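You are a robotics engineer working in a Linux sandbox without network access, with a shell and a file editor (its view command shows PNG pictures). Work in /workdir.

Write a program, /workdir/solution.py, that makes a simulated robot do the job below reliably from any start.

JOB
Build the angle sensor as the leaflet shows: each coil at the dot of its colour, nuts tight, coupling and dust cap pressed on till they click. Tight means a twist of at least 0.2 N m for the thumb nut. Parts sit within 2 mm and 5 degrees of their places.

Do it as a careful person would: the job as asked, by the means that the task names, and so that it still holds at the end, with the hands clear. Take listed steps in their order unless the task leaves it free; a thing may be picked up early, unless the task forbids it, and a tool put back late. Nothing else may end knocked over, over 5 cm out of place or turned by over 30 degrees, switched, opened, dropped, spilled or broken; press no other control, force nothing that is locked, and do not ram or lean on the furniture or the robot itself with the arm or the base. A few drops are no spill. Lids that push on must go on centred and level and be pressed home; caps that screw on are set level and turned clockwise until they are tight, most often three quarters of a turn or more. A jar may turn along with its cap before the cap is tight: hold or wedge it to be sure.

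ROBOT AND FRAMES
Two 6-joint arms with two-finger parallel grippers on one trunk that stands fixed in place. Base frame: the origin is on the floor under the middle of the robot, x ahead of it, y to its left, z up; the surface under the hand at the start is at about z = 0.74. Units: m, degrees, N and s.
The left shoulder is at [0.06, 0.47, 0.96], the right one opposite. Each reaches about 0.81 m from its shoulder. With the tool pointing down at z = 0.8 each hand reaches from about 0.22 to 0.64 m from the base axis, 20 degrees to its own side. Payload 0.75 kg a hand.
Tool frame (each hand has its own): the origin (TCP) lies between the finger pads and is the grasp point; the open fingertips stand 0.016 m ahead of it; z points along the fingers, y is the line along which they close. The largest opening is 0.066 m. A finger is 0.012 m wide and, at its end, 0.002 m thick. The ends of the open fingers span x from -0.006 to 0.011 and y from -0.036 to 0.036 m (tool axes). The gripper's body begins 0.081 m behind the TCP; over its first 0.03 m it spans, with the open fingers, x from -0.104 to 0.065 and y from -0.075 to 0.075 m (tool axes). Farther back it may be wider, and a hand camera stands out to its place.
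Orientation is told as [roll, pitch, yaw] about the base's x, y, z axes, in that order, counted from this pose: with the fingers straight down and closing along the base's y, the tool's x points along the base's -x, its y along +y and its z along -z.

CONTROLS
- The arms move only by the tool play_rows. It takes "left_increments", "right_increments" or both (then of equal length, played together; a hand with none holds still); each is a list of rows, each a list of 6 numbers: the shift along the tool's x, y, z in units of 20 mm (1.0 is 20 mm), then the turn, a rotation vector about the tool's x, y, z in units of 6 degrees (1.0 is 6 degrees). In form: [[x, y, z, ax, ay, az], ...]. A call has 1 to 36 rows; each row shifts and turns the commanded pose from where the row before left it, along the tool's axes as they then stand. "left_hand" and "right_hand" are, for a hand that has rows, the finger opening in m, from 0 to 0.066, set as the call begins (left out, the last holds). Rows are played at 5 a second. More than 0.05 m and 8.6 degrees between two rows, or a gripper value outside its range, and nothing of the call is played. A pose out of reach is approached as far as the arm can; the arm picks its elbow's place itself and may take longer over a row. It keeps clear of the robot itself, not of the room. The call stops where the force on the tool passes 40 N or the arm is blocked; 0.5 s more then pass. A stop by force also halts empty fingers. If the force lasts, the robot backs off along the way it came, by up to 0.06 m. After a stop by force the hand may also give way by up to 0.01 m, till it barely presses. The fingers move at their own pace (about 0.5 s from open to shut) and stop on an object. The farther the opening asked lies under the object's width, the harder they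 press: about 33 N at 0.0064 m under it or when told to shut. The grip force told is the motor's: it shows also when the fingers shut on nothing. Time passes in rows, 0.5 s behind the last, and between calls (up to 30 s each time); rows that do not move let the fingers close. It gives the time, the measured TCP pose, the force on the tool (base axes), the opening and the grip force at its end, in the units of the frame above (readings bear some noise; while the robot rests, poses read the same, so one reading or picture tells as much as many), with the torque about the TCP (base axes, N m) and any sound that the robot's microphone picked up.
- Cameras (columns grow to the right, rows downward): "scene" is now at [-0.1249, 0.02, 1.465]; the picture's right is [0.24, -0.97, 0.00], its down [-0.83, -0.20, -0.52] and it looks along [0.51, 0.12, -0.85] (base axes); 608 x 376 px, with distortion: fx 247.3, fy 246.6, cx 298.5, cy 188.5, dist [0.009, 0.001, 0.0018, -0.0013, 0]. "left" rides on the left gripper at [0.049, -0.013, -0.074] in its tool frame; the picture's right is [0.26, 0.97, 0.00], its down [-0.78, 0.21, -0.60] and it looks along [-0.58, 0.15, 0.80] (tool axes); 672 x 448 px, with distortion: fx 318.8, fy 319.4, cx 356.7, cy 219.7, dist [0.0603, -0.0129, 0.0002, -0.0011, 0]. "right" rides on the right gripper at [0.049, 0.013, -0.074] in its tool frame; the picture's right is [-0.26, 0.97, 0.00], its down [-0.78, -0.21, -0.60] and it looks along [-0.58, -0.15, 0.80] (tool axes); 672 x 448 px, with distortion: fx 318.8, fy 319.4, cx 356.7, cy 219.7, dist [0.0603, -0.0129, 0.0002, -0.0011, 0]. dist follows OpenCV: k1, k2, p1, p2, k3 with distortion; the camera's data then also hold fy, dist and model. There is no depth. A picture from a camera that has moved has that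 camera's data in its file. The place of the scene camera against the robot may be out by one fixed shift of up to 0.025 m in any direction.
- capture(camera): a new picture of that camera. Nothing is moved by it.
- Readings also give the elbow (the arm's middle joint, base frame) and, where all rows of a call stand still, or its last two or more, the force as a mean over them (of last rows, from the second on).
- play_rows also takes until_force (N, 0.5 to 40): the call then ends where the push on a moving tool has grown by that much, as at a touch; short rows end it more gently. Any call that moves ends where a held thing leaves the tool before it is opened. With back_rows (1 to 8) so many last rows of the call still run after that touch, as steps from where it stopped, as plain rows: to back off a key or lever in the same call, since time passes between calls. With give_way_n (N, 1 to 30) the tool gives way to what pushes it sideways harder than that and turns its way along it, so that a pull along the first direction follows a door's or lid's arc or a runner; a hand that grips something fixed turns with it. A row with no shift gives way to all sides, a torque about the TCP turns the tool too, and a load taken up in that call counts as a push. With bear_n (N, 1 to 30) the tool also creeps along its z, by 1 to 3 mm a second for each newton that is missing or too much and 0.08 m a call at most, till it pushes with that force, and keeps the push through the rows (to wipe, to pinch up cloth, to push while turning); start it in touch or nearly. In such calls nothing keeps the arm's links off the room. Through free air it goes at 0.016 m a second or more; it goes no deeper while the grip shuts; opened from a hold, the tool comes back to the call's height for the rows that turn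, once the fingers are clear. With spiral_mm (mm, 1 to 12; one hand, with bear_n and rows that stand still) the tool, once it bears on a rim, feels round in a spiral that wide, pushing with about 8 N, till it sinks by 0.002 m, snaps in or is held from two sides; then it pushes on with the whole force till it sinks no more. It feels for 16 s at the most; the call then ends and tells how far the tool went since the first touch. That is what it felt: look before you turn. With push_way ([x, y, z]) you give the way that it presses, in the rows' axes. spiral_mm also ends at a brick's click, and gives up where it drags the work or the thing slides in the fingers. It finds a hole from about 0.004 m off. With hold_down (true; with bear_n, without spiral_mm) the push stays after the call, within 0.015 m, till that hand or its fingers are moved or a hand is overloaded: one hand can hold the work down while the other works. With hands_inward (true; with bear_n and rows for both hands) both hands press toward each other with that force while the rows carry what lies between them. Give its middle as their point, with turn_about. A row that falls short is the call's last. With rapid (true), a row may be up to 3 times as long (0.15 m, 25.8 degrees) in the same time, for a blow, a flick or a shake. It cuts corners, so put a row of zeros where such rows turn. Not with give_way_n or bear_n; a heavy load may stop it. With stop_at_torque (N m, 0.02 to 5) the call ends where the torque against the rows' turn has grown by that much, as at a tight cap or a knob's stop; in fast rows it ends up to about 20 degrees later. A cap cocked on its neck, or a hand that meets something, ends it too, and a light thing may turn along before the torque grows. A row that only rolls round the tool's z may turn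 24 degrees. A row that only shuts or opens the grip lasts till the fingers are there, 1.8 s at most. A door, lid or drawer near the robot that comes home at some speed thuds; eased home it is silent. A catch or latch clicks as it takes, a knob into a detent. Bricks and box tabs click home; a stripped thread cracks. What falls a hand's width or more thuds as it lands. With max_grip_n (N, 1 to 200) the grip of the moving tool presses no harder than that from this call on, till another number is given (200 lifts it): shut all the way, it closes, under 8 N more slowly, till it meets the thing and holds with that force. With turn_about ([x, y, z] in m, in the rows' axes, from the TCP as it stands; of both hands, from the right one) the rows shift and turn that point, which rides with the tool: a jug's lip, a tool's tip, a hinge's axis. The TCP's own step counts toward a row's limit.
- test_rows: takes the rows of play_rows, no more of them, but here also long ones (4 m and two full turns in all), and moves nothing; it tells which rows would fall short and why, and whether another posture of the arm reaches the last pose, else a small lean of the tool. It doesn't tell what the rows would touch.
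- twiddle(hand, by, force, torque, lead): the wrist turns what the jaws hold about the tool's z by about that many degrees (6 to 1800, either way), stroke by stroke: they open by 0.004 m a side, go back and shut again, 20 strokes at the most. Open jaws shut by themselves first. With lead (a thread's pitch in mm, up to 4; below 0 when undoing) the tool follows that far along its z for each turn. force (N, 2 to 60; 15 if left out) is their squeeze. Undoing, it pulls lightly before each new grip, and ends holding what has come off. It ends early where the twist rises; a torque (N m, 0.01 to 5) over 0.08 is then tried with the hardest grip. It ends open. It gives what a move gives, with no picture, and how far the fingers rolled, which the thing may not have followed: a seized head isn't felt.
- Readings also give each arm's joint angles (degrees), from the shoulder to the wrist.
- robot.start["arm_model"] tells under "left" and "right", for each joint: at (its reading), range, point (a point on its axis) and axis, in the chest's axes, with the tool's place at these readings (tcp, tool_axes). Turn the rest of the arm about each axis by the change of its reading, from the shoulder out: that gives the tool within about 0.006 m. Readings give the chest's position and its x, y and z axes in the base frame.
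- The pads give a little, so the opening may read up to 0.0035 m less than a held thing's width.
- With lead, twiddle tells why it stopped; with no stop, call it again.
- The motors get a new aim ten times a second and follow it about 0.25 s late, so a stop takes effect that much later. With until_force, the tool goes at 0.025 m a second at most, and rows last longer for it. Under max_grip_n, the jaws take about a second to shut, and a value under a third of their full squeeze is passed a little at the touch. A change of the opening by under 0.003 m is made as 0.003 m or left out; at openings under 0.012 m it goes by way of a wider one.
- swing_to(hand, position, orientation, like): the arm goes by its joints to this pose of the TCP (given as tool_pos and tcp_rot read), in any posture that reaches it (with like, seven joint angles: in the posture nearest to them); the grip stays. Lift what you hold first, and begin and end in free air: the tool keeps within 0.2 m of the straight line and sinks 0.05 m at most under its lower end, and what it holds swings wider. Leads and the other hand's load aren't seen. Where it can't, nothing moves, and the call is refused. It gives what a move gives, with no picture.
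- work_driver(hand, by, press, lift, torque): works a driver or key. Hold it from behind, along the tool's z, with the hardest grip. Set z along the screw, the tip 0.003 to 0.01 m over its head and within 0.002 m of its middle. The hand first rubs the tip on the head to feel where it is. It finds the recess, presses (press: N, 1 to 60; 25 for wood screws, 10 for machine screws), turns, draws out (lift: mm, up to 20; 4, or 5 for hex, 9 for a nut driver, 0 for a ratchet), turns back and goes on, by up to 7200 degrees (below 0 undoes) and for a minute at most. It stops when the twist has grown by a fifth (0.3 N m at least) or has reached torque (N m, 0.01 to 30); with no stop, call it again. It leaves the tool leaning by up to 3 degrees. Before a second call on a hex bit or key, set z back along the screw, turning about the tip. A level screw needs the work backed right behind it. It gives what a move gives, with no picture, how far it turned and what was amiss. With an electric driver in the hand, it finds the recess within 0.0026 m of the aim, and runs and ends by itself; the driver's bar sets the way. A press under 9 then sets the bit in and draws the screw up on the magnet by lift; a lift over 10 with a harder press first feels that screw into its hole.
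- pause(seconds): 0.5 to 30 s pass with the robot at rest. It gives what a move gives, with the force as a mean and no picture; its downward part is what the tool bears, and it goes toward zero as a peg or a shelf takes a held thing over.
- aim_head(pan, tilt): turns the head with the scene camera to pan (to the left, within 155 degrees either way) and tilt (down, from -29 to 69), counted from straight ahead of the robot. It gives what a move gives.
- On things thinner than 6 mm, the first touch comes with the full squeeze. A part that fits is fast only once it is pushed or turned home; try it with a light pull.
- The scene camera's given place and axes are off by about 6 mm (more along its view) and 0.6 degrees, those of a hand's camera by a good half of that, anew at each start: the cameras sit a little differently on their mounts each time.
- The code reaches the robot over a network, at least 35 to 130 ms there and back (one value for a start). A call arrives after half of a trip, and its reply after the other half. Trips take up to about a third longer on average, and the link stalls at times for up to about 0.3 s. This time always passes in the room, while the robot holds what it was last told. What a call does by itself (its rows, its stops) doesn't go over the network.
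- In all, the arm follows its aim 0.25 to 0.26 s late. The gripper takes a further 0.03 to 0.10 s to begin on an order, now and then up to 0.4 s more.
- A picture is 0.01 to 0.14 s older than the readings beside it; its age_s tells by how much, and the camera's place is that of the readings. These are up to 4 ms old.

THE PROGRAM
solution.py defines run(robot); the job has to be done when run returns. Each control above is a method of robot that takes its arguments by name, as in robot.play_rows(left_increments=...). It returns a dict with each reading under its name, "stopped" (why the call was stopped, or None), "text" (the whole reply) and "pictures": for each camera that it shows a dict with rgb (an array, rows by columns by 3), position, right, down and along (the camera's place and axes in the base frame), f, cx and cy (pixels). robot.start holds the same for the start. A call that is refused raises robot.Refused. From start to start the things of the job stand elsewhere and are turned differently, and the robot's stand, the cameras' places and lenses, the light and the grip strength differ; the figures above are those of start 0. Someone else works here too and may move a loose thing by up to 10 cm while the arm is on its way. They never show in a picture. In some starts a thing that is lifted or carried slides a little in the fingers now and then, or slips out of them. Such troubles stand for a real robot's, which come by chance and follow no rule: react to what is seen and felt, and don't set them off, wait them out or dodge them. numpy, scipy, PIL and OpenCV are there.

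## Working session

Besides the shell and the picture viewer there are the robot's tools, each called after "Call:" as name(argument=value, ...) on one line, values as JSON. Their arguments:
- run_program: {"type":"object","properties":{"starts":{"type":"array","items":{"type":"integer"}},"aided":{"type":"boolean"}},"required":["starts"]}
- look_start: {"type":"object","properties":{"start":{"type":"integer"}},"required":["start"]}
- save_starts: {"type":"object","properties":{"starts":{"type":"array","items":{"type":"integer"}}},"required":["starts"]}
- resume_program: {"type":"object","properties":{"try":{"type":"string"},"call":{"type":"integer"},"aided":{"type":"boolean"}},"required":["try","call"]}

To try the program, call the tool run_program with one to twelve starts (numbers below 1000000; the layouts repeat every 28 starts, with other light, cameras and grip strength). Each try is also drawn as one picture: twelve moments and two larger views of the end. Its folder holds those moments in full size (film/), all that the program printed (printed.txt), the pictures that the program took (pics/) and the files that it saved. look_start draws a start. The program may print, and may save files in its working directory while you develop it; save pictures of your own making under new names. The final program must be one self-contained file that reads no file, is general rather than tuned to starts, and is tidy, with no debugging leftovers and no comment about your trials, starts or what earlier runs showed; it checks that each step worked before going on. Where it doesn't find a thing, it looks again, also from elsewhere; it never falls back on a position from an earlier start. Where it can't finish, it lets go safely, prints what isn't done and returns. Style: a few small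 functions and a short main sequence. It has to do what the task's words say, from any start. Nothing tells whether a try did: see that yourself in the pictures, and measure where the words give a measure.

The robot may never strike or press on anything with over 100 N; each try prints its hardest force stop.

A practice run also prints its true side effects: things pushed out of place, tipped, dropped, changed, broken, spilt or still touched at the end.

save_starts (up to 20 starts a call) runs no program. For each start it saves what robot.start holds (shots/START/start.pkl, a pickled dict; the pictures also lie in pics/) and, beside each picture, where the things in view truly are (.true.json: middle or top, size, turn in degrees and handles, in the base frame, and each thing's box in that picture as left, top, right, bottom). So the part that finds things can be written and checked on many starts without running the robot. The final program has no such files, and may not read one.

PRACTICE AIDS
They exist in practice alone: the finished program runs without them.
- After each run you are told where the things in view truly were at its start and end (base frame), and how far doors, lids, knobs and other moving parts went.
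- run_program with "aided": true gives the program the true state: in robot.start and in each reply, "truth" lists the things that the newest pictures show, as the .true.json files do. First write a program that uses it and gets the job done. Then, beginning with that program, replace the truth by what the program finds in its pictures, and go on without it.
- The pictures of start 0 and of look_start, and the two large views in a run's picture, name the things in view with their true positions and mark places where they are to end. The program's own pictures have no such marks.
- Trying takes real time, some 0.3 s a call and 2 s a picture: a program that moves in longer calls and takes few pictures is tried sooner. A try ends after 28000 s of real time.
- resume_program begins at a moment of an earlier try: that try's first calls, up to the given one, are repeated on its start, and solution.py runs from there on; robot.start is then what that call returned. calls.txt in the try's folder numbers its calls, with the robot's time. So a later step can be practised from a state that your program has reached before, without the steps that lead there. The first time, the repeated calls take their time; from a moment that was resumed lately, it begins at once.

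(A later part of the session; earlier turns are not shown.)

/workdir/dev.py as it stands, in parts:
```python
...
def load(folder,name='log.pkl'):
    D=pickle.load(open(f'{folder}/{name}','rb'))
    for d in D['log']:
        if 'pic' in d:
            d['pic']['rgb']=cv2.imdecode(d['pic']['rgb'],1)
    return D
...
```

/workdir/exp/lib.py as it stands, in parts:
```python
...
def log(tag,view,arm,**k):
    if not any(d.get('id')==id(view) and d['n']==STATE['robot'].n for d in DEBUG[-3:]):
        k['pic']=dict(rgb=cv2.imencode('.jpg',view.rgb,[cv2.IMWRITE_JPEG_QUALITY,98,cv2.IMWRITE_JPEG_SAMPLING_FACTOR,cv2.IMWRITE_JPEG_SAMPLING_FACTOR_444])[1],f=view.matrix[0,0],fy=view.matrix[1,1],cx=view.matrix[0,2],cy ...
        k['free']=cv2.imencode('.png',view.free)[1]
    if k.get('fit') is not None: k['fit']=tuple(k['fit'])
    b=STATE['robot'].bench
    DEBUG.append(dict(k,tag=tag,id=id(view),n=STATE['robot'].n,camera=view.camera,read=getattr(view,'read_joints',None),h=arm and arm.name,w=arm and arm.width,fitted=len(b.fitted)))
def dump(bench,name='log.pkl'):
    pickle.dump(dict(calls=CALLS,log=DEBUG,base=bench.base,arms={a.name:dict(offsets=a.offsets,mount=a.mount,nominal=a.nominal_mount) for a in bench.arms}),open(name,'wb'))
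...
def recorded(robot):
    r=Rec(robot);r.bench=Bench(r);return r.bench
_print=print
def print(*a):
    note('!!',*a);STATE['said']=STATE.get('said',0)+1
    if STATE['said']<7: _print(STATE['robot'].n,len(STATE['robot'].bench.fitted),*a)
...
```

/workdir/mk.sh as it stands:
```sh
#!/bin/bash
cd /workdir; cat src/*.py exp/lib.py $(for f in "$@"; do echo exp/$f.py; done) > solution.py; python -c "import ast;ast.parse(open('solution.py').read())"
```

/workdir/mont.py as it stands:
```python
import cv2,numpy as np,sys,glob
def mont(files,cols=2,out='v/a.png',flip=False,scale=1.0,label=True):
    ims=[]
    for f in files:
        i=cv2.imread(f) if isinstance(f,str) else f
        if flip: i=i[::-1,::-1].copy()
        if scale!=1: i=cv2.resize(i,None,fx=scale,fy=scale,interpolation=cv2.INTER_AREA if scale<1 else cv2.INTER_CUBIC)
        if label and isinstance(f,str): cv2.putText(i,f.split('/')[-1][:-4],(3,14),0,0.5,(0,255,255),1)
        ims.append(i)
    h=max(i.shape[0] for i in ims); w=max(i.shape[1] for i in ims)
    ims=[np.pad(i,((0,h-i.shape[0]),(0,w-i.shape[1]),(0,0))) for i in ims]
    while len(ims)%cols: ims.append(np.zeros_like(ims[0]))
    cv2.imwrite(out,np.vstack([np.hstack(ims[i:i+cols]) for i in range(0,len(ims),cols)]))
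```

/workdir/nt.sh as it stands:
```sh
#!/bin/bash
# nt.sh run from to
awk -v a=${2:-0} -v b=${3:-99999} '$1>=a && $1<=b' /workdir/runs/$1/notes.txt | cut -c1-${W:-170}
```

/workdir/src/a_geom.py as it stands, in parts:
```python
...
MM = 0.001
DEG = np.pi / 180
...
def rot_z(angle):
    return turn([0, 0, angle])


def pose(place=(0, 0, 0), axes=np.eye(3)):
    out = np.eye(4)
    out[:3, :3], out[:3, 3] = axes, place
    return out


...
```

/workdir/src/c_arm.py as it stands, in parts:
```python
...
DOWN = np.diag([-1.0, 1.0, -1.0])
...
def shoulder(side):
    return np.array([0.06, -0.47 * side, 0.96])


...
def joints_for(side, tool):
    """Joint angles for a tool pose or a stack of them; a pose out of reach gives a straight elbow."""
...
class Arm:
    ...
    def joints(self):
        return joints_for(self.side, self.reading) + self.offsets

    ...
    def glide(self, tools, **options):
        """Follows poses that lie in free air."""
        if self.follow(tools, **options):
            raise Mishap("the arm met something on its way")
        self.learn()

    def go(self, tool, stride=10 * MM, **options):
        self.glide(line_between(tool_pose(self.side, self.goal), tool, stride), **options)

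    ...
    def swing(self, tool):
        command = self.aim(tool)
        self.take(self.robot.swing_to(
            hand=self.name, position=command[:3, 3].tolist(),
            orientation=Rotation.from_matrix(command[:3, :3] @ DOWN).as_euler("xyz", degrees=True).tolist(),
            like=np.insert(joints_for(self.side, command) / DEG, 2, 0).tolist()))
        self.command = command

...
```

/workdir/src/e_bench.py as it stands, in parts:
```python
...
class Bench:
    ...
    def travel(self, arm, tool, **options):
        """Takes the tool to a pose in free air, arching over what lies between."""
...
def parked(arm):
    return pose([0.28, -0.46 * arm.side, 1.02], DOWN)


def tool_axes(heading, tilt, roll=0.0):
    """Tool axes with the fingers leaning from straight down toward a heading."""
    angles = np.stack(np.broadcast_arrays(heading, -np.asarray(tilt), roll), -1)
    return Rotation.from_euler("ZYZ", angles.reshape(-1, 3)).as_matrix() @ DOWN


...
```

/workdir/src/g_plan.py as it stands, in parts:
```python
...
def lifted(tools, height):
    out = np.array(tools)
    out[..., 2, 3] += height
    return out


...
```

```bash
cd /workdir && ./nt.sh 045_start22 | cut -c1-130 | head -150
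```

```text
522 route thumb nut 1 left 0.16 10.0 0.03 0.12594707
524 loose 0.71 0 [0.7,-1.2,-0.9,-5.4,-0.1,0.1]
527 gripped 24.4 [0.0,0.1,-1.0]
529 held 0.65 64 [-1.3,0.4,0.5,-1.3,-4.2,0.3]
532 held 0.65 62 [1.3,-0.1,-1.6,0.1,5.1,-0.0]
532 sensor 0.59 65 [-1.1,-0.1,-0.2,0.0,-0.1,0.0]
534  peck 0 [0.9,-0.0] 0.0 dz 0.0
535  peck 0 [0.5,0.2] 0.0 dz 0.0
536  peck 0 [0.3,0.0] 0.0 dz 0.0
537  stroke 79 [0.8,0.8,5.0] tq 0.09 [-9.0,6.0,5.5] 
538 pull -0.01
540 up 2 -0.1 [3.7,-2.8,-7.2] ([0.53,0.1,0.824],-50.0,0) ([0.469,0.101,0.811],-90.0,0)
541 up 4 -0.1 [13.5,-8.7,-7.1] ([0.53,0.1,0.824],-50.0,0) ([0.469,0.101,0.811],-90.0,0)
542 up 6 -0.1 [9.8,-7.6,-8.3] ([0.53,0.1,0.824],-50.0,0) ([0.469,0.101,0.811],-90.0,0)
543 up 8 -0.1 [7.3,-5.0,-10.1] ([0.53,0.1,0.824],-50.0,0) ([0.469,0.101,0.811],-90.0,0)
544 up 10 1.38 [2.6,-1.2,-12.4] ([0.529,0.101,0.825],-50.0,1) ([0.469,0.101,0.811],-90.0,1)
545 up 12 1.49 [9.1,-5.5,-11.5] ([0.529,0.101,0.825],-50.0,1) ([0.469,0.101,0.811],-90.0,1)
546 up 8 -0.1 [11.4,-7.5,-1.4] ([0.53,0.1,0.824],-50.0,0) ([0.469,0.101,0.811],-90.0,0)
547 up 4 -0.2 [10.8,-7.3,4.4] ([0.53,0.1,0.824],-50.0,0) ([0.469,0.101,0.811],-90.0,0)
548 up 0 -0.19 [4.3,-2.6,6.5] ([0.53,0.1,0.824],-50.0,0) ([0.47,0.101,0.811],-90.0,0)
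554  stroke 79 [1.1,0.0,3.8] tq 0.1 [-8.9,5.0,2.7] 
561  stroke 80 [0.8,1.0,3.9] tq 0.1 [-13.2,9.4,3.4] 
567  stroke 80 [1.1,1.1,3.0] tq 0.11 [-12.8,9.3,2.0] 
574  stroke 80 [0.2,2.2,-1.2] tq 0.11 [-10.1,6.9,0.5] 
581  stroke 80 [0.8,0.4,2.7] tq 0.08 [-9.1,7.0,1.8] 
588  stroke 80 [0.8,1.3,2.2] tq 0.1 [-11.4,8.1,1.4] 
594  stroke 80 [0.9,0.5,0.4] tq 0.07 [-7.5,6.0,0.6] 
601  stroke 79 [-0.1,2.2,-0.4] tq 0.08 [-11.1,8.1,-0.1] 
608  stroke 80 [0.8,1.1,1.2] tq 0.1 [-1.6,1.7,3.6] 
613  stroke 80 [1.1,0.6,0.9] tq 0.11 [-11.0,7.3,0.9] 
620  stroke 80 [0.6,1.2,-0.8] tq 0.11 [-12.4,9.0,0.8] 
627  stroke 80 [0.7,1.1,-0.4] tq 0.13 [-12.0,9.8,0.9] 
634  stroke 80 [1.8,-1.1,3.8] tq 0.11 [-4.6,2.8,3.0] 
640  stroke 80 [1.1,0.2,0.5] tq 0.1 [-11.6,8.5,2.0] 
647  stroke 80 [0.2,1.8,-4.9] tq 0.12 [-10.0,7.1,-3.2] 
653  stroke 80 [0.7,0.8,-2.1] tq 0.1 [-10.6,7.9,0.4] 
660  stroke 80 [1.1,-0.2,0.6] tq 0.09 [-11.4,7.9,1.1] 
667  stroke 80 [0.5,1.1,-0.7] tq 0.08 [-12.6,8.5,-0.1] 
674  stroke 80 [0.6,1.6,-1.1] tq 0.1 [-14.2,10.1,0.2] 
681  stroke 79 [1.7,-0.6,3.8] tq 0.13 [-9.5,7.8,2.9] 
688  stroke 80 [0.8,1.7,-1.6] tq 0.12 [-12.1,8.6,-0.2] 
695  stroke 80 [0.9,0.9,-2.1] tq 0.17 [-10.0,7.4,0.3] 
702  stroke 80 [0.8,1.0,-1.4] tq 0.05 [-11.0,7.8,-0.8] 
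709   step 4 0.14 -96.0 [-0.1,-0.2,-2.5] 24.4
710   step 8 0.1 -100.0 [-0.2,-0.1,-2.5] 24.4
711   step 12 0.09 -104.0 [-0.1,-0.1,-2.5] 24.4
712   step 16 0.1 -108.0 [-0.2,0.1,-2.5] 24.4
713   step 20 0.15 -111.0 [-0.2,0.4,-2.4] 24.4
714   step 24 0.12 -116.0 [-0.1,0.5,-2.4] 24.4
715   step 28 0.12 -119.0 [-0.1,0.6,-2.4] 24.4
716   step 32 0.12 -124.0 [-0.1,0.6,-2.4] 24.4
717   step 36 0.13 -127.0 [-0.0,0.7,-2.4] 24.4
718   step 40 0.14 -131.0 [0.0,0.8,-2.5] 24.4
719   step 44 0.1 -135.0 [-0.1,0.6,-2.6] 24.4
720   step 48 0.09 -139.0 [-0.3,0.9,-2.4] 24.4
721   step 52 0.07 -143.0 [-0.2,0.9,-2.4] 24.4
722   step 56 0.09 -147.0 [-0.1,1.0,-2.5] 24.4
723   step 60 0.12 -151.0 [-0.0,1.1,-2.5] 24.4
724   step 64 0.08 -155.0 [0.0,1.1,-2.5] 24.4
725   step 68 0.1 -159.0 [0.1,1.2,-2.5] 24.4
726   step 72 0.11 -163.0 [0.4,1.2,-2.3] 24.4
727   step 76 0.11 -167.0 [0.5,1.3,-2.4] 24.4
734   step 4 0.14 -172.0 [-0.2,0.2,-4.8] 24.8
735   step 8 0.1 -175.0 [-0.2,0.3,-4.8] 24.8
736   step 12 0.14 -179.0 [-0.2,0.4,-4.9] 24.8
737   step 16 0.17 177.0 [-0.2,0.5,-4.8] 24.8
738   step 20 0.19 173.0 [-0.3,0.5,-4.8] 24.8
739   step 24 0.21 169.0 [-0.2,0.6,-4.7] 24.8
740   step 28 0.23 165.0 [-0.2,0.7,-4.7] 24.8
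741   step 32 0.26 162.0 [-0.3,0.8,-4.7] 24.8
742   step 36 0.31 158.0 [-0.3,0.8,-4.6] 24.8
743   step 40 0.32 156.0 [-0.1,0.9,-4.6] 24.8
744   step 44 0.22 156.0 [-0.3,1.0,-4.5] 24.8
745   step 48 0.18 156.0 [-0.8,1.5,-4.6] 24.4
746   step 52 0.25 156.0 [-1.0,1.7,-4.5] 24.4
747   step 56 0.38 155.0 [-0.6,1.4,-4.4] 24.4
748   step 60 0.33 152.0 [-0.3,1.1,-4.5] 24.4
749   step 64 0.38 149.0 [-0.2,1.2,-4.4] 24.4
750   step 68 0.48 146.0 [-0.2,1.4,-4.4] 24.4
751   step 72 0.46 144.0 [0.0,1.4,-4.4] 24.4
752   step 76 0.41 144.0 [0.0,1.5,-4.4] 24.8
759   step 4 0.27 144.0 [-0.6,0.1,-2.9] 24.4
760   step 8 0.37 144.0 [-0.1,-0.1,-3.2] 24.4
761   step 12 0.51 143.0 [0.5,-0.1,-3.1] 24.4
762   step 16 0.43 143.0 [0.3,-0.0,-3.0] 24.8
763   step 20 0.36 143.0 [-0.0,0.0,-3.0] 24.8
764   step 24 0.28 143.0 [0.3,0.0,-2.8] 24.8
765   step 28 0.2 143.0 [0.5,0.1,-2.8] 24.8
766   step 32 0.14 143.0 [0.8,0.0,-2.6] 24.4
767   step 36 0.29 143.0 [0.2,0.3,-2.7] 24.4
768   step 40 0.44 142.0 [0.2,0.3,-2.7] 24.4
769   step 44 0.44 142.0 [0.5,0.4,-2.6] 24.4
770   step 48 0.39 142.0 [-0.2,1.0,-2.5] 24.8
771   step 52 0.31 142.0 [-0.3,1.1,-2.4] 24.8
772   step 56 0.29 142.0 [0.2,1.0,-2.3] 24.8
773   step 60 0.17 141.0 [0.5,0.8,-2.4] 24.8
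774   step 64 0.17 141.0 [0.8,0.7,-2.4] 24.4
775   step 68 0.35 141.0 [0.7,0.9,-2.4] 24.4
776   step 72 0.48 141.0 [0.8,0.8,-2.3] 24.4
777   step 76 0.43 141.0 [0.7,1.1,-2.3] 24.8
782   step 4 0.17 141.0 [0.1,0.2,-2.0] 24.4
783   step 8 0.3 141.0 [1.1,0.4,-1.8] 24.4
784   step 12 0.5 141.0 [1.5,0.3,-1.9] 24.4
785   step 16 0.46 140.0 [1.7,0.4,-1.8] 24.8
786   step 20 0.41 140.0 [1.2,0.2,-2.0] 24.8
787   step 24 0.27 140.0 [1.0,0.2,-1.9] 24.8
788   step 28 0.27 140.0 [0.5,0.5,-1.9] 24.8
789   step 32 0.18 140.0 [1.1,0.3,-1.9] 24.8
790   step 36 0.2 140.0 [0.6,0.5,-1.9] 24.4
791   step 40 0.38 140.0 [0.7,0.4,-2.0] 24.4
792   step 44 0.45 139.0 [0.8,0.2,-1.9] 24.4
793   step 48 0.41 139.0 [-0.1,0.7,-2.0] 24.8
794   step 52 0.35 139.0 [-0.4,1.0,-1.8] 24.8
795   step 56 0.33 139.0 [0.3,0.7,-1.7] 24.8
796   step 60 0.25 139.0 [1.2,0.2,-1.7] 24.8
797   step 64 0.19 139.0 [1.6,-0.1,-1.6] 24.8
798   step 68 0.21 139.0 [1.2,0.2,-1.6] 24.4
799   step 72 0.35 139.0 [1.0,0.6,-1.6] 24.4
800   step 76 0.52 138.0 [1.2,0.2,-1.6] 24.4
807   step 4 0.22 139.0 [0.7,0.4,-2.5] 24.8
808   step 8 0.19 138.0 [1.0,0.4,-2.6] 24.4
809   step 12 0.38 138.0 [1.0,0.4,-2.5] 24.4
810   step 16 0.47 138.0 [0.6,0.4,-2.4] 24.4
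811   step 20 0.45 138.0 [0.5,0.4,-2.5] 24.8
812   step 24 0.37 138.0 [0.1,0.5,-2.5] 24.8
813   step 28 0.34 138.0 [0.3,0.5,-2.5] 24.8
814   step 32 0.26 137.0 [0.3,0.5,-2.5] 24.8
815   step 36 0.2 137.0 [0.2,0.6,-2.6] 24.8
816   step 40 0.26 137.0 [0.4,0.6,-2.7] 24.4
817   step 44 0.42 137.0 [0.1,0.8,-2.7] 24.4
818   step 48 0.45 137.0 [0.5,0.6,-2.7] 24.4
819   step 52 0.39 137.0 [0.3,0.9,-2.6] 24.8
820   step 56 0.37 137.0 [0.3,1.0,-2.6] 24.8
821   step 60 0.26 136.0 [0.8,0.6,-2.7] 24.8
822   step 64 0.24 136.0 [0.8,0.6,-2.6] 24.8
823   step 68 0.14 136.0 [0.9,0.6,-2.6] 24.4
824   step 72 0.27 136.0 [1.0,0.6,-2.6] 24.4
825   step 76 0.42 136.0 [0.9,0.6,-2.5] 24.4
831  stroke 79 [0.4,2.0,-2.0] tq 0.49 [-9.2,6.3,-0.3] 
831 0.1 ([0.53,0.1,0.818],135.0,0)
837  stroke 79 [0.5,1.3,-2.5] tq 0.52 [-7.6,4.7,-1.4] 
837 0.15 ([0.53,0.1,0.818],135.0,0)
844  stroke 79 [0.2,1.6,-1.5] tq 0.53 [-11.1,7.4,-0.3] 
844 0.2 ([0.53,0.1,0.818],134.0,0)
852  stroke 79 [1.1,0.4,0.0] tq 0.39 [-8.3,4.5,1.0] 
852 0.25 ([0.53,0.1,0.818],134.0,0)
```

```bash
cd /workdir && cat > exp/e23.py <<'EOF'
def run(robot):
    bench=recorded(robot)
    for arm in bench.arms: arm.swing(parked(arm))
    arm=bench.arms[1]
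    for reach in (0.48,0.55,0.58):
        tool=pose(shoulder(arm.side)*[1,1,0]+[reach*np.cos(.2),reach*np.sin(.2),0.86],tool_axes(.2,0)[0])
        bench.travel(arm,lifted(tool,.02));arm.go(tool)
        for mode in ('plain','hop3','hop6','drop6'):
            E=[]
            for k in range(16):
                if mode=='plain': arm.go(tool)
                elif mode=='hop3': arm.glide([lifted(tool,3*MM)]*2+[tool])
                elif mode=='hop6': arm.glide([lifted(tool,6*MM)]*2+[lifted(tool,3*MM),tool,tool])
                else: arm.glide([lifted(tool,6*MM)]*3+[tool])
                E.append((arm.tool[:3,3]-tool[:3,3])@rot_z(.2)/MM)
            E=np.array(E[2:]);_print(reach,round(arm.joints[2]/DEG),mode,E.mean(0).round(1),E.std(0).round(2),abs(E).max(0).round(1))
    dump(bench)
EOF
./mk.sh e23
```

```text
(no output)
```

Call:
run_program(starts=[22])

```text
start 22: the program crashed; ended at 4 s after 2 calls; force stops 0; side effects: none; picture: runs/046_start22/film.png
truly, at the start (base frame, m): coil middle [0.383, 0.386, 0.759], turned -83.0 degrees; coil middle [0.434, 0.533, 0.753], turned -75.0 degrees; coil middle [0.34, 0.288, 0.759], turned -90.0 degrees; coil middle [0.435, 0.309, 0.756], turned -74.0 degrees; coil middle [0.384, 0.322, 0.759], turned 27.0 degrees; coil middle [0.407, 0.458, 0.752], turned 174.0 degrees; ball bearing middle [0.631, 0.461, 0.745], turned -32.0 degrees; ball bearing middle [0.458, -0.291, 0.745], turned -98.0 degrees; magnet shaft middle [0.51, 0.27, 0.779], turned 10.0 degrees; spacer middle [0.345, 0.188, 0.759], turned 93.0 degrees; spacer middle [0.597, 0.118, 0.759], turned -95.0 degrees; spacer middle [0.48, -0.077, 0.759], turned -56.0 degrees; round circuit board middle [0.367, -0.236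, 0.764], turned 4.0 degrees; end plate middle [0.646, -0.191, 0.751], turned -170.0 degrees; thumb nut middle [0.396, 0.247, 0.747], turned -71.0 degrees; thumb nut middle [0.298, 0.073, 0.747], turned 122.0 degrees
truly, at the end (base frame, m): coil middle [0.383, 0.386, 0.759], turned -83.0 degrees; coil middle [0.434, 0.533, 0.753], turned -75.0 degrees; coil middle [0.34, 0.288, 0.759], turned -90.0 degrees; coil middle [0.435, 0.309, 0.756], turned -74.0 degrees; coil middle [0.384, 0.322, 0.759], turned 27.0 degrees; coil middle [0.407, 0.458, 0.752], turned 174.0 degrees; ball bearing middle [0.631, 0.461, 0.745], turned -32.0 degrees; ball bearing middle [0.458, -0.291, 0.745], turned -98.0 degrees; magnet shaft middle [0.51, 0.27, 0.779], turned 10.0 degrees; spacer middle [0.345, 0.188, 0.759], turned 93.0 degrees; spacer middle [0.597, 0.118, 0.759], turned -95.0 degrees; spacer middle [0.48, -0.077, 0.759], turned -56.0 degrees; round circuit board middle [0.367, -0.236, 0.764], turned 4.0 degrees; end plate middle [0.646, -0.191, 0.751], turned -170.0 degrees; thumb nut middle [0.396, 0.247, 0.747], turned -71.0 degrees; thumb nut middle [0.298, 0.073, 0.747], turned 122.0 degrees
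Traceback (most recent call last):
  File "solution.py", line 2011, in run
    bench.travel(arm,lifted(tool,.02));arm.go(tool)
    ~~~~~~~~~~~~^^^^^^^^^^^^^^^^^^^^^^
  File "solution.py", line 754, in travel
    gaps = self.clearance(probes, cloud)
  File "solution.py", line 741, in clearance
    return np.concatenate([self.gap(points[k:k + 40], but, within) for k in range(0, len(points), 40)])
                           ~~~~~~~~^^^^^^^^^^^^^^^^^^^^^^^^^^^^^^^
  File "solution.py", line 731, in gap
    middle = carry(place, shape.middle)
  File "solution.py", line 50, in carry
    return np.asarray(points) @ a[:3, :3].T + a[:3, 3]
                                ~^^^^^^^^
TypeError: 'NoneType' object is not subscriptable
```

```bash
cd /workdir && sed -i 's/    arm=bench.arms\[1\]/    arm=bench.arms[1];bench.base=pose([.47,.1,.76])/' exp/e23.py && ./mk.sh e23
```

```text
(no output)
```

Call:
run_program(starts=[22], aided=true)

```text
start 22: the program ran to its end; ended at 261 s after 200 calls; force stops 0; side effects: none; picture: runs/047_start22/film.png
truly, at the start (base frame, m): coil middle [0.383, 0.386, 0.759], turned -83.0 degrees; coil middle [0.434, 0.533, 0.753], turned -75.0 degrees; coil middle [0.34, 0.288, 0.759], turned -90.0 degrees; coil middle [0.435, 0.309, 0.756], turned -74.0 degrees; coil middle [0.384, 0.322, 0.759], turned 27.0 degrees; coil middle [0.407, 0.458, 0.752], turned 174.0 degrees; ball bearing middle [0.631, 0.461, 0.745], turned -32.0 degrees; ball bearing middle [0.458, -0.291, 0.745], turned -98.0 degrees; magnet shaft middle [0.51, 0.27, 0.779], turned 10.0 degrees; spacer middle [0.345, 0.188, 0.759], turned 93.0 degrees; spacer middle [0.597, 0.118, 0.759], turned -95.0 degrees; spacer middle [0.48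, -0.077, 0.759], turned -56.0 degrees; round circuit board middle [0.367, -0.236, 0.764], turned 4.0 degrees; end plate middle [0.646, -0.191, 0.751], turned -170.0 degrees; thumb nut middle [0.396, 0.247, 0.747], turned -71.0 degrees; thumb nut middle [0.298, 0.073, 0.747], turned 122.0 degrees
truly, at the end (base frame, m): coil middle [0.383, 0.386, 0.759], turned -83.0 degrees; coil middle [0.434, 0.533, 0.753], turned -75.0 degrees; coil middle [0.34, 0.288, 0.759], turned -90.0 degrees; coil middle [0.435, 0.309, 0.756], turned -74.0 degrees; coil middle [0.384, 0.322, 0.759], turned 27.0 degrees; coil middle [0.407, 0.458, 0.752], turned 174.0 degrees; ball bearing middle [0.631, 0.461, 0.745], turned -32.0 degrees; ball bearing middle [0.458, -0.291, 0.745], turned -98.0 degrees; magnet shaft middle [0.51, 0.27, 0.779], turned 10.0 degrees; spacer middle [0.345, 0.188, 0.759], turned 93.0 degrees; spacer middle [0.597, 0.118, 0.759], turned -95.0 degrees; spacer middle [0.48, -0.077, 0.759], turned -56.0 degrees; round circuit board middle [0.367, -0.236, 0.764], turned 4.0 degrees; end plate middle [0.646, -0.191, 0.751], turned -170.0 degrees; thumb nut middle [0.396, 0.247, 0.747], turned -71.0 degrees; thumb nut middle [0.298, 0.073, 0.747], turned 122.0 degrees
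0.48 83 plain [-0.1  0.  -0.1] [0.56 0.62 0.49] [1.  0.9 0.9]
0.48 83 hop3 [0.1 0.1 0.2] [0.75 0.38 0.78] [1.4 0.7 1.8]
0.48 83 hop6 [ 0. -0. -0.] [0.28 0.39 0.33] [0.5 0.8 0.7]
0.48 83 drop6 [ 0.   0.  -0.1] [0.48 0.52 0.39] [1.  1.  0.6]
0.55 57 plain [0.  0.2 0.2] [0.53 0.83 0.8 ] [0.9 1.5 1.5]
0.55 56 hop3 [ 0.  -0.2 -0.1] [0.97 0.37 1.06] [2.3 1.1 2.7]
0.55 56 hop6 [ 0.1 -0.   0.3] [0.71 0.3  1.08] [1.9 0.5 2.8]
0.55 57 drop6 [0.1 0.2 0.2] [0.37 0.39 0.76] [0.7 0.8 1.9]
0.58 38 plain [ 0.1 -0.3 -0.2] [0.92 0.43 1.49] [2.2 0.9 3. ]
0.58 38 hop3 [-0.1 -0.   0.1] [0.99 0.47 2.3 ] [2.3 0.8 4.7]
0.58 39 hop6 [-0.2 -0.1 -0.3] [0.79 0.43 2.08] [1.2 0.9 5. ]
0.58 39 drop6 [0.1 0.1 0.3] [0.71 0.39 1.71] [1.8 0.6 3.9]
```

```bash
cd /workdir && cat dev.py | head -30; cat > t48.py <<'EOF'
from dev import *
L=pickle.load(open('runs/047_start22/log.pkl','rb'))
for c in L['calls'][-64:]:
    a=c['arms']['right'];r=c['reply']
    axes = Rotation.from_euler("xyz", r["right_tcp_rot"], degrees=True).as_matrix() @ DOWN
    rd=pose(r['right_tool_pos'],axes);q=joints_for(1,rd);qc=joints_for(1,a['command'])
    print(c['n'],a['rows'],'q',(q[[1,2,4]]/DEG).round(2),'cmd',(qc[[1,2,4]]/DEG).round(2),'q-cmd',((q-qc)[[1,2,4]]/DEG).round(2),'way',a['way'][[1,2,4]].round(1),'pos',((rd[:3,3]-shoulder(1)*[1,1,0])@rot_z(.2)/MM-[580,0,860]).round(1), 'dt',round(r['clock']-pc,2) if 'pc' in dir() else 0);pc=r['clock']
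EOF
python t48.py
```

```text
import pickle,sys,glob,time
for _f in sorted(glob.glob('/workdir/src/*.py')): exec(compile(open(_f).read(),_f,'exec'))
from mont import mont
np.set_printoptions(precision=2,suppress=True,linewidth=200)
def campose(p):
    U,_,V=np.linalg.svd(np.stack([p['right'],p['down'],p['along']],1)); return pose(p['position'],U@V)
def darkmask(v):
    d=(v.smooth.max(2)<62).astype(np.uint8); d=cv2.morphologyEx(d,cv2.MORPH_OPEN,np.ones((5,5)))
    n,lab=cv2.connectedComponents(d); m=np.isin(lab,[l for l in set(lab[330,[5,100,570,666]])|set(lab[440,[60,150,560,620]]) if l])
    v.free&=1-cv2.dilate(m.astype(np.uint8),np.ones((7,7)))
def draw(v,items,s=2,crop=None,others=()):
    im=cv2.resize(v.rgb[...,::-1],None,fx=s,fy=s,interpolation=cv2.INTER_CUBIC)
    allp=[]
    for sh,T in items:
        e=visible_edges(v,sh,T,[o for o in list(items)+list(others) if o[1] is not T])
        allp.append(e.pixels)
        for p in e.pixels: cv2.circle(im,tuple(np.rint(((p+.5)*s-.5)*16).astype(int)),14,(255,0,255),-1,cv2.LINE_AA,4)
    if crop:
        P=np.vstack(allp); c=(P.min(0)+P.max(0))/2*s if len(P) else np.array([300,200])*s
        im=cv2.getRectSubPix(im,(crop,crop) if np.isscalar(crop) else crop,tuple(map(float,np.rint(c))))
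    return im
def refine(fn,G,obs,free,spread=None,reaches=(4,3,2,1.5,1.5),gs=2.0,shared=False):
    """obs: list of [view,pose,others]; refines the geometry G[free] with each pose free (prior: spread)."""
    G=dict(G);n=len(free);prior=np.linalg.inv(spread_of(20,10) if spread is None else spread);G0=dict(G);P0=[o[1].copy() for o in obs]
    for reach in reaches:
        S=fn(G);D=[]
        for k in free:
            g=dict(G);g[k]+=1e-4;D.append(fn(g))
        rows=[]
        for o in obs:
137 1 q [55.54 38.98 85.69] cmd [53.3  38.08 85.88] q-cmd [ 2.24  0.89 -0.2 ] way [-0.8  0.1 -0.9] pos [-0.6  0.2 -2.6] dt 0
138 1 q [55.68 37.47 86.65] cmd [53.05 37.75 85.94] q-cmd [ 2.63 -0.28  0.71] way [-1. -1.  1.] pos [1.6 0.4 3.8] dt 0.9
139 1 q [55.07 39.59 85.24] cmd [53.01 38.53 85.77] q-cmd [ 2.06  1.06 -0.53] way [-1.  1. -1.] pos [-0.6 -0.3 -1.1] dt 0.8
140 1 q [55.43 39.09 85.58] cmd [54.93 37.65 86.02] q-cmd [ 0.5   1.44 -0.44] way [ 1. -1.  1.] pos [-0.5 -0.2 -2.1] dt 0.9
141 1 q [55.53 38.65 86.02] cmd [54.76 37.78 85.93] q-cmd [0.77 0.87 0.09] way [ 0.9 -1.   1. ] pos [-0.5 -0.2 -0.8] dt 0.9
142 1 q [55.35 38.61 85.84] cmd [53.09 38.14 85.88] q-cmd [ 2.26  0.47 -0.04] way [-1.   0.3 -1. ] pos [ 0.6 -0.9  1.2] dt 0.8
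143 1 q [55.49 39.15 85.96] cmd [54.71 38.49 85.88] q-cmd [0.78 0.66 0.08] way [0.8 1.  0. ] pos [-2.2 -0.9 -3. ] dt 1.0
144 1 q [55.57 38.29 85.93] cmd [53.26 37.81 85.81] q-cmd [2.31 0.48 0.12] way [-0.7 -1.  -1. ] pos [ 1.1 -0.4  0.6] dt 0.8
145 1 q [55.09 38.79 85.42] cmd [53.08 38.42 85.84] q-cmd [ 2.01  0.37 -0.42] way [-1.  1. -1.] pos [ 1.8 -0.4  2.9] dt 0.8
146 1 q [55.7  38.35 86.05] cmd [54.92 37.65 86.03] q-cmd [0.78 0.7  0.02] way [ 1. -1.  1.] pos [ 0.3 -0.5 -1. ] dt 1.0
147 1 q [55.3  38.85 85.85] cmd [53.   38.55 85.77] q-cmd [2.29 0.3  0.08] way [-1.  1. -1.] pos [-0.3 -0.2  0.5] dt 0.9
148 1 q [55.45 38.59 85.96] cmd [54.86 37.77 85.89] q-cmd [0.59 0.82 0.07] way [ 1.  -1.  -0.4] pos [0.1 0.2 0.3] dt 0.8
149 1 q [55.62 38.6  85.98] cmd [54.21 38.47 85.84] q-cmd [1.41 0.13 0.14] way [ 0.3  1.  -1. ] pos [-0.3  0.1 -1.5] dt 0.9
150 1 q [55.2  38.97 85.72] cmd [53.   38.57 85.77] q-cmd [ 2.2   0.4  -0.05] way [-1.  1. -1.] pos [-0.1 -0.5  0.8] dt 0.9
151 1 q [55.25 38.78 85.77] cmd [54.83 37.83 85.9 ] q-cmd [ 0.42  0.96 -0.14] way [ 1. -1.  1.] pos [ 0.4 -0.5  1.3] dt 0.8
152 1 q [55.87 37.92 86.2 ] cmd [54.87 37.76 85.97] q-cmd [1.   0.17 0.24] way [ 1. -1.  1.] pos [ 1.1  0.9 -0.5] dt 0.9
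153 3 q [55.38 39.37 85.45] cmd [54.8  38.61 85.73] q-cmd [ 0.58  0.76 -0.29] way [ 1.  1. -1.] pos [-1.   0.6 -3.1] dt 1.4
154 3 q [55.55 37.96 86.19] cmd [54.85 38.48 85.85] q-cmd [ 0.7  -0.52  0.34] way [ 1.  1. -1.] pos [1.5 0.2 2.6] dt 1.3
155 3 q [55.47 38.51 86.02] cmd [54.85 38.51 85.78] q-cmd [ 0.62 -0.    0.24] way [ 1.  1. -1.] pos [ 0.2 -0.1  0.5] dt 1.2
156 3 q [55.29 39.63 85.38] cmd [54.82 38.58 85.74] q-cmd [ 0.48  1.04 -0.36] way [ 1.  1. -1.] pos [-1.7 -0.4 -3.5] dt 1.2
157 3 q [55.58 38.08 86.44] cmd [54.91 38.4  85.88] q-cmd [ 0.67 -0.32  0.56] way [ 1.  1. -1.] pos [0.2 0.5 1.6] dt 1.3
158 3 q [55.6  38.59 86.01] cmd [54.87 38.46 85.85] q-cmd [0.73 0.14 0.16] way [ 1.  1. -1.] pos [-0.4 -0.1 -1.2] dt 1.2
159 3 q [55.01 39.1  85.79] cmd [54.8  38.62 85.72] q-cmd [0.21 0.48 0.07] way [ 1.  1. -1.] pos [-0.5  0.1  2.1] dt 1.2
160 3 q [55.38 38.94 85.98] cmd [54.8  38.59 85.75] q-cmd [0.58 0.35 0.23] way [ 1.  1. -1.] pos [-1.2  0.2 -0.8] dt 1.3
161 3 q [55.26 38.87 85.56] cmd [54.84 38.52 85.78] q-cmd [ 0.43  0.36 -0.22] way [ 1.  1. -1.] pos [ 0.7 -0.4  0.7] dt 1.2
162 3 q [55.53 38.87 85.8 ] cmd [54.82 38.59 85.74] q-cmd [0.72 0.28 0.06] way [ 1.  1. -1.] pos [-0.6 -0.1 -2. ] dt 1.4
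163 3 q [55.66 37.36 86.58] cmd [54.86 38.47 85.85] q-cmd [ 0.8  -1.11  0.73] way [ 1.  1. -1.] pos [2.3 0.7 4.6] dt 1.2
164 3 q [55.38 39.68 85.24] cmd [54.84 38.53 85.77] q-cmd [ 0.53  1.15 -0.53] way [ 1.  1. -1.] pos [-1.5  0.7 -4.7] dt 1.3
165 3 q [55.36 38.68 85.86] cmd [54.8  38.61 85.73] q-cmd [0.56 0.07 0.13] way [ 1.  1. -1.] pos [0.3 0.4 0.7] dt 1.2
166 3 q [55.45 38.42 85.93] cmd [54.89 38.44 85.83] q-cmd [ 0.56 -0.02  0.1 ] way [ 1.  1. -1.] pos [ 0.8 -0.2  1.2] dt 1.2
167 3 q [55.47 38.61 85.92] cmd [54.85 38.52 85.78] q-cmd [0.62 0.1  0.14] way [ 1.  1. -1.] pos [ 0.1 -0.8  0. ] dt 1.3
168 3 q [55.46 38.3  86.24] cmd [54.81 38.6  85.73] q-cmd [ 0.65 -0.3   0.51] way [ 1.  1. -1.] pos [ 0.2 -0.8  1.7] dt 1.2
169 5 q [55.26 39.21 85.63] cmd [54.86 38.51 85.78] q-cmd [ 0.4   0.7  -0.15] way [ 1.  1. -1.] pos [-0.8 -0.4 -1. ] dt 1.8
170 5 q [55.54 37.92 86.44] cmd [54.88 38.42 85.88] q-cmd [ 0.65 -0.5   0.56] way [ 1.  1. -1.] pos [ 0.8 -0.3  2.9] dt 1.7
171 5 q [55.11 39.64 85.26] cmd [54.85 38.48 85.83] q-cmd [ 0.25  1.16 -0.58] way [ 1.  1. -1.] pos [-0.9 -0.9 -1.7] dt 1.6
172 5 q [55.32 38.82 86.06] cmd [54.84 38.52 85.8 ] q-cmd [0.48 0.3  0.26] way [ 1.  1. -1.] pos [-0.9  0.2  0.4] dt 1.7
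173 5 q [55.66 38.39 85.95] cmd [54.89 38.43 85.87] q-cmd [ 0.77 -0.04  0.08] way [ 1.  1. -1.] pos [ 0.5 -0.2 -0.8] dt 1.6
174 5 q [55.63 38.44 85.83] cmd [54.89 38.42 85.88] q-cmd [ 0.74  0.02 -0.04] way [ 1.  1. -1.] pos [ 0.8 -0.9 -0.7] dt 1.7
175 5 q [55.56 38.33 85.9 ] cmd [54.88 38.46 85.81] q-cmd [ 0.69 -0.13  0.09] way [ 1.  1. -1.] pos [ 1.1 -0.   0.5] dt 1.6
176 5 q [55.52 38.72 86.16] cmd [54.92 38.37 85.89] q-cmd [0.6  0.35 0.27] way [ 1.  1. -1.] pos [-1.2  0.6 -1.1] dt 1.6
177 5 q [55.55 39.23 85.41] cmd [54.89 38.42 85.88] q-cmd [ 0.66  0.82 -0.46] way [ 1.  1. -1.] pos [-0.7 -0.2 -4.1] dt 1.7
178 5 q [55.18 38.21 86.21] cmd [54.84 38.55 85.76] q-cmd [ 0.35 -0.34  0.45] way [ 1.  1. -1.] pos [1.1 0.3 5. ] dt 1.6
179 5 q [55.54 38.54 86.23] cmd [54.88 38.44 85.85] q-cmd [0.66 0.1  0.38] way [ 1.  1. -1.] pos [-0.8  0.3 -0.3] dt 1.7
180 5 q [55.38 38.54 86.08] cmd [54.86 38.5  85.8 ] q-cmd [0.52 0.04 0.28] way [ 1.  1. -1.] pos [-0.  -0.4  1.3] dt 1.6
181 5 q [55.47 38.91 85.92] cmd [54.85 38.49 85.82] q-cmd [0.62 0.42 0.1 ] way [ 1.  1. -1.] pos [-1.   0.1 -1.6] dt 1.7
182 5 q [55.56 38.8  85.74] cmd [54.87 38.46 85.86] q-cmd [ 0.69  0.35 -0.12] way [ 1.  1. -1.] pos [-0.2  0.4 -1.9] dt 1.6
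183 5 q [54.93 39.23 85.44] cmd [54.91 38.4  85.87] q-cmd [ 0.02  0.83 -0.43] way [ 1.  1. -1.] pos [ 0.3 -0.2  2.2] dt 1.6
184 5 q [55.44 38.88 85.78] cmd [54.78 38.65 85.7 ] q-cmd [0.65 0.24 0.08] way [ 1.  1. -1.] pos [-0.4 -0.3 -1.1] dt 1.7
185 4 q [55.12 39.   85.68] cmd [54.84 38.51 85.82] q-cmd [ 0.28  0.49 -0.14] way [ 1.  1. -1.] pos [0.1 0.5 1.5] dt 1.4
186 4 q [55.61 38.72 85.97] cmd [54.86 38.47 85.82] q-cmd [0.75 0.25 0.15] way [ 1.  1. -1.] pos [-0.7  0.6 -2. ] dt 1.5
187 4 q [55.68 37.69 86.33] cmd [54.86 38.46 85.81] q-cmd [ 0.81 -0.77  0.52] way [ 1.  1. -1.] pos [ 1.8 -0.3  2.7] dt 1.4
188 4 q [55.47 38.53 85.9 ] cmd [54.84 38.52 85.77] q-cmd [0.63 0.02 0.12] way [ 1.  1. -1.] pos [0.5 0.6 0.4] dt 1.5
189 4 q [55.5  38.59 85.91] cmd [54.85 38.51 85.79] q-cmd [0.65 0.08 0.12] way [ 1.  1. -1.] pos [ 0.2  0.  -0.2] dt 1.4
190 4 q [55.5  38.62 85.98] cmd [54.87 38.46 85.82] q-cmd [0.64 0.16 0.15] way [ 1.  1. -1.] pos [-0.2  0.3 -0.4] dt 1.4
191 4 q [55.04 39.29 85.57] cmd [54.81 38.57 85.75] q-cmd [ 0.23  0.72 -0.18] way [ 1.  1. -1.] pos [-0.6  0.5  0.8] dt 1.5
192 4 q [55.36 39.57 85.27] cmd [54.87 38.47 85.81] q-cmd [ 0.49  1.1  -0.54] way [ 1.  1. -1.] pos [-1.2  0.5 -3.9] dt 1.4
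193 4 q [55.23 38.72 86.05] cmd [54.84 38.51 85.82] q-cmd [0.39 0.21 0.23] way [ 1.  1. -1.] pos [-0.3 -0.5  1.8] dt 1.5
194 4 q [55.35 38.37 86.18] cmd [54.91 38.39 85.88] q-cmd [ 0.44 -0.02  0.3 ] way [ 1.  1. -1.] pos [ 0.3 -0.2  2.5] dt 1.5
195 4 q [55.33 38.41 86.05] cmd [54.89 38.43 85.85] q-cmd [ 0.45 -0.02  0.2 ] way [ 1.  1. -1.] pos [0.6 0.4 2.4] dt 1.4
196 4 q [55.51 38.43 86.06] cmd [54.84 38.53 85.79] q-cmd [ 0.67 -0.1   0.27] way [ 1.  1. -1.] pos [ 0.3 -0.1  0.5] dt 1.5
197 4 q [55.79 37.94 86.26] cmd [54.87 38.45 85.85] q-cmd [ 0.92 -0.51  0.42] way [ 1.  1. -1.] pos [ 0.9 -0.3  0.2] dt 1.4
198 4 q [55.39 39.06 85.66] cmd [54.85 38.51 85.8 ] q-cmd [ 0.53  0.55 -0.15] way [ 1.  1. -1.] pos [-0.6  0.5 -1.5] dt 1.5
199 4 q [55.49 38.78 85.83] cmd [54.81 38.57 85.77] q-cmd [0.68 0.21 0.06] way [ 1.  1. -1.] pos [-0.3 -0.6 -1.1] dt 1.4
200 4 q [55.26 38.93 85.6 ] cmd [54.9  38.41 85.88] q-cmd [ 0.37  0.52 -0.27] way [ 1.  1. -1.] pos [0.3 0.3 0.4] dt 1.4
```

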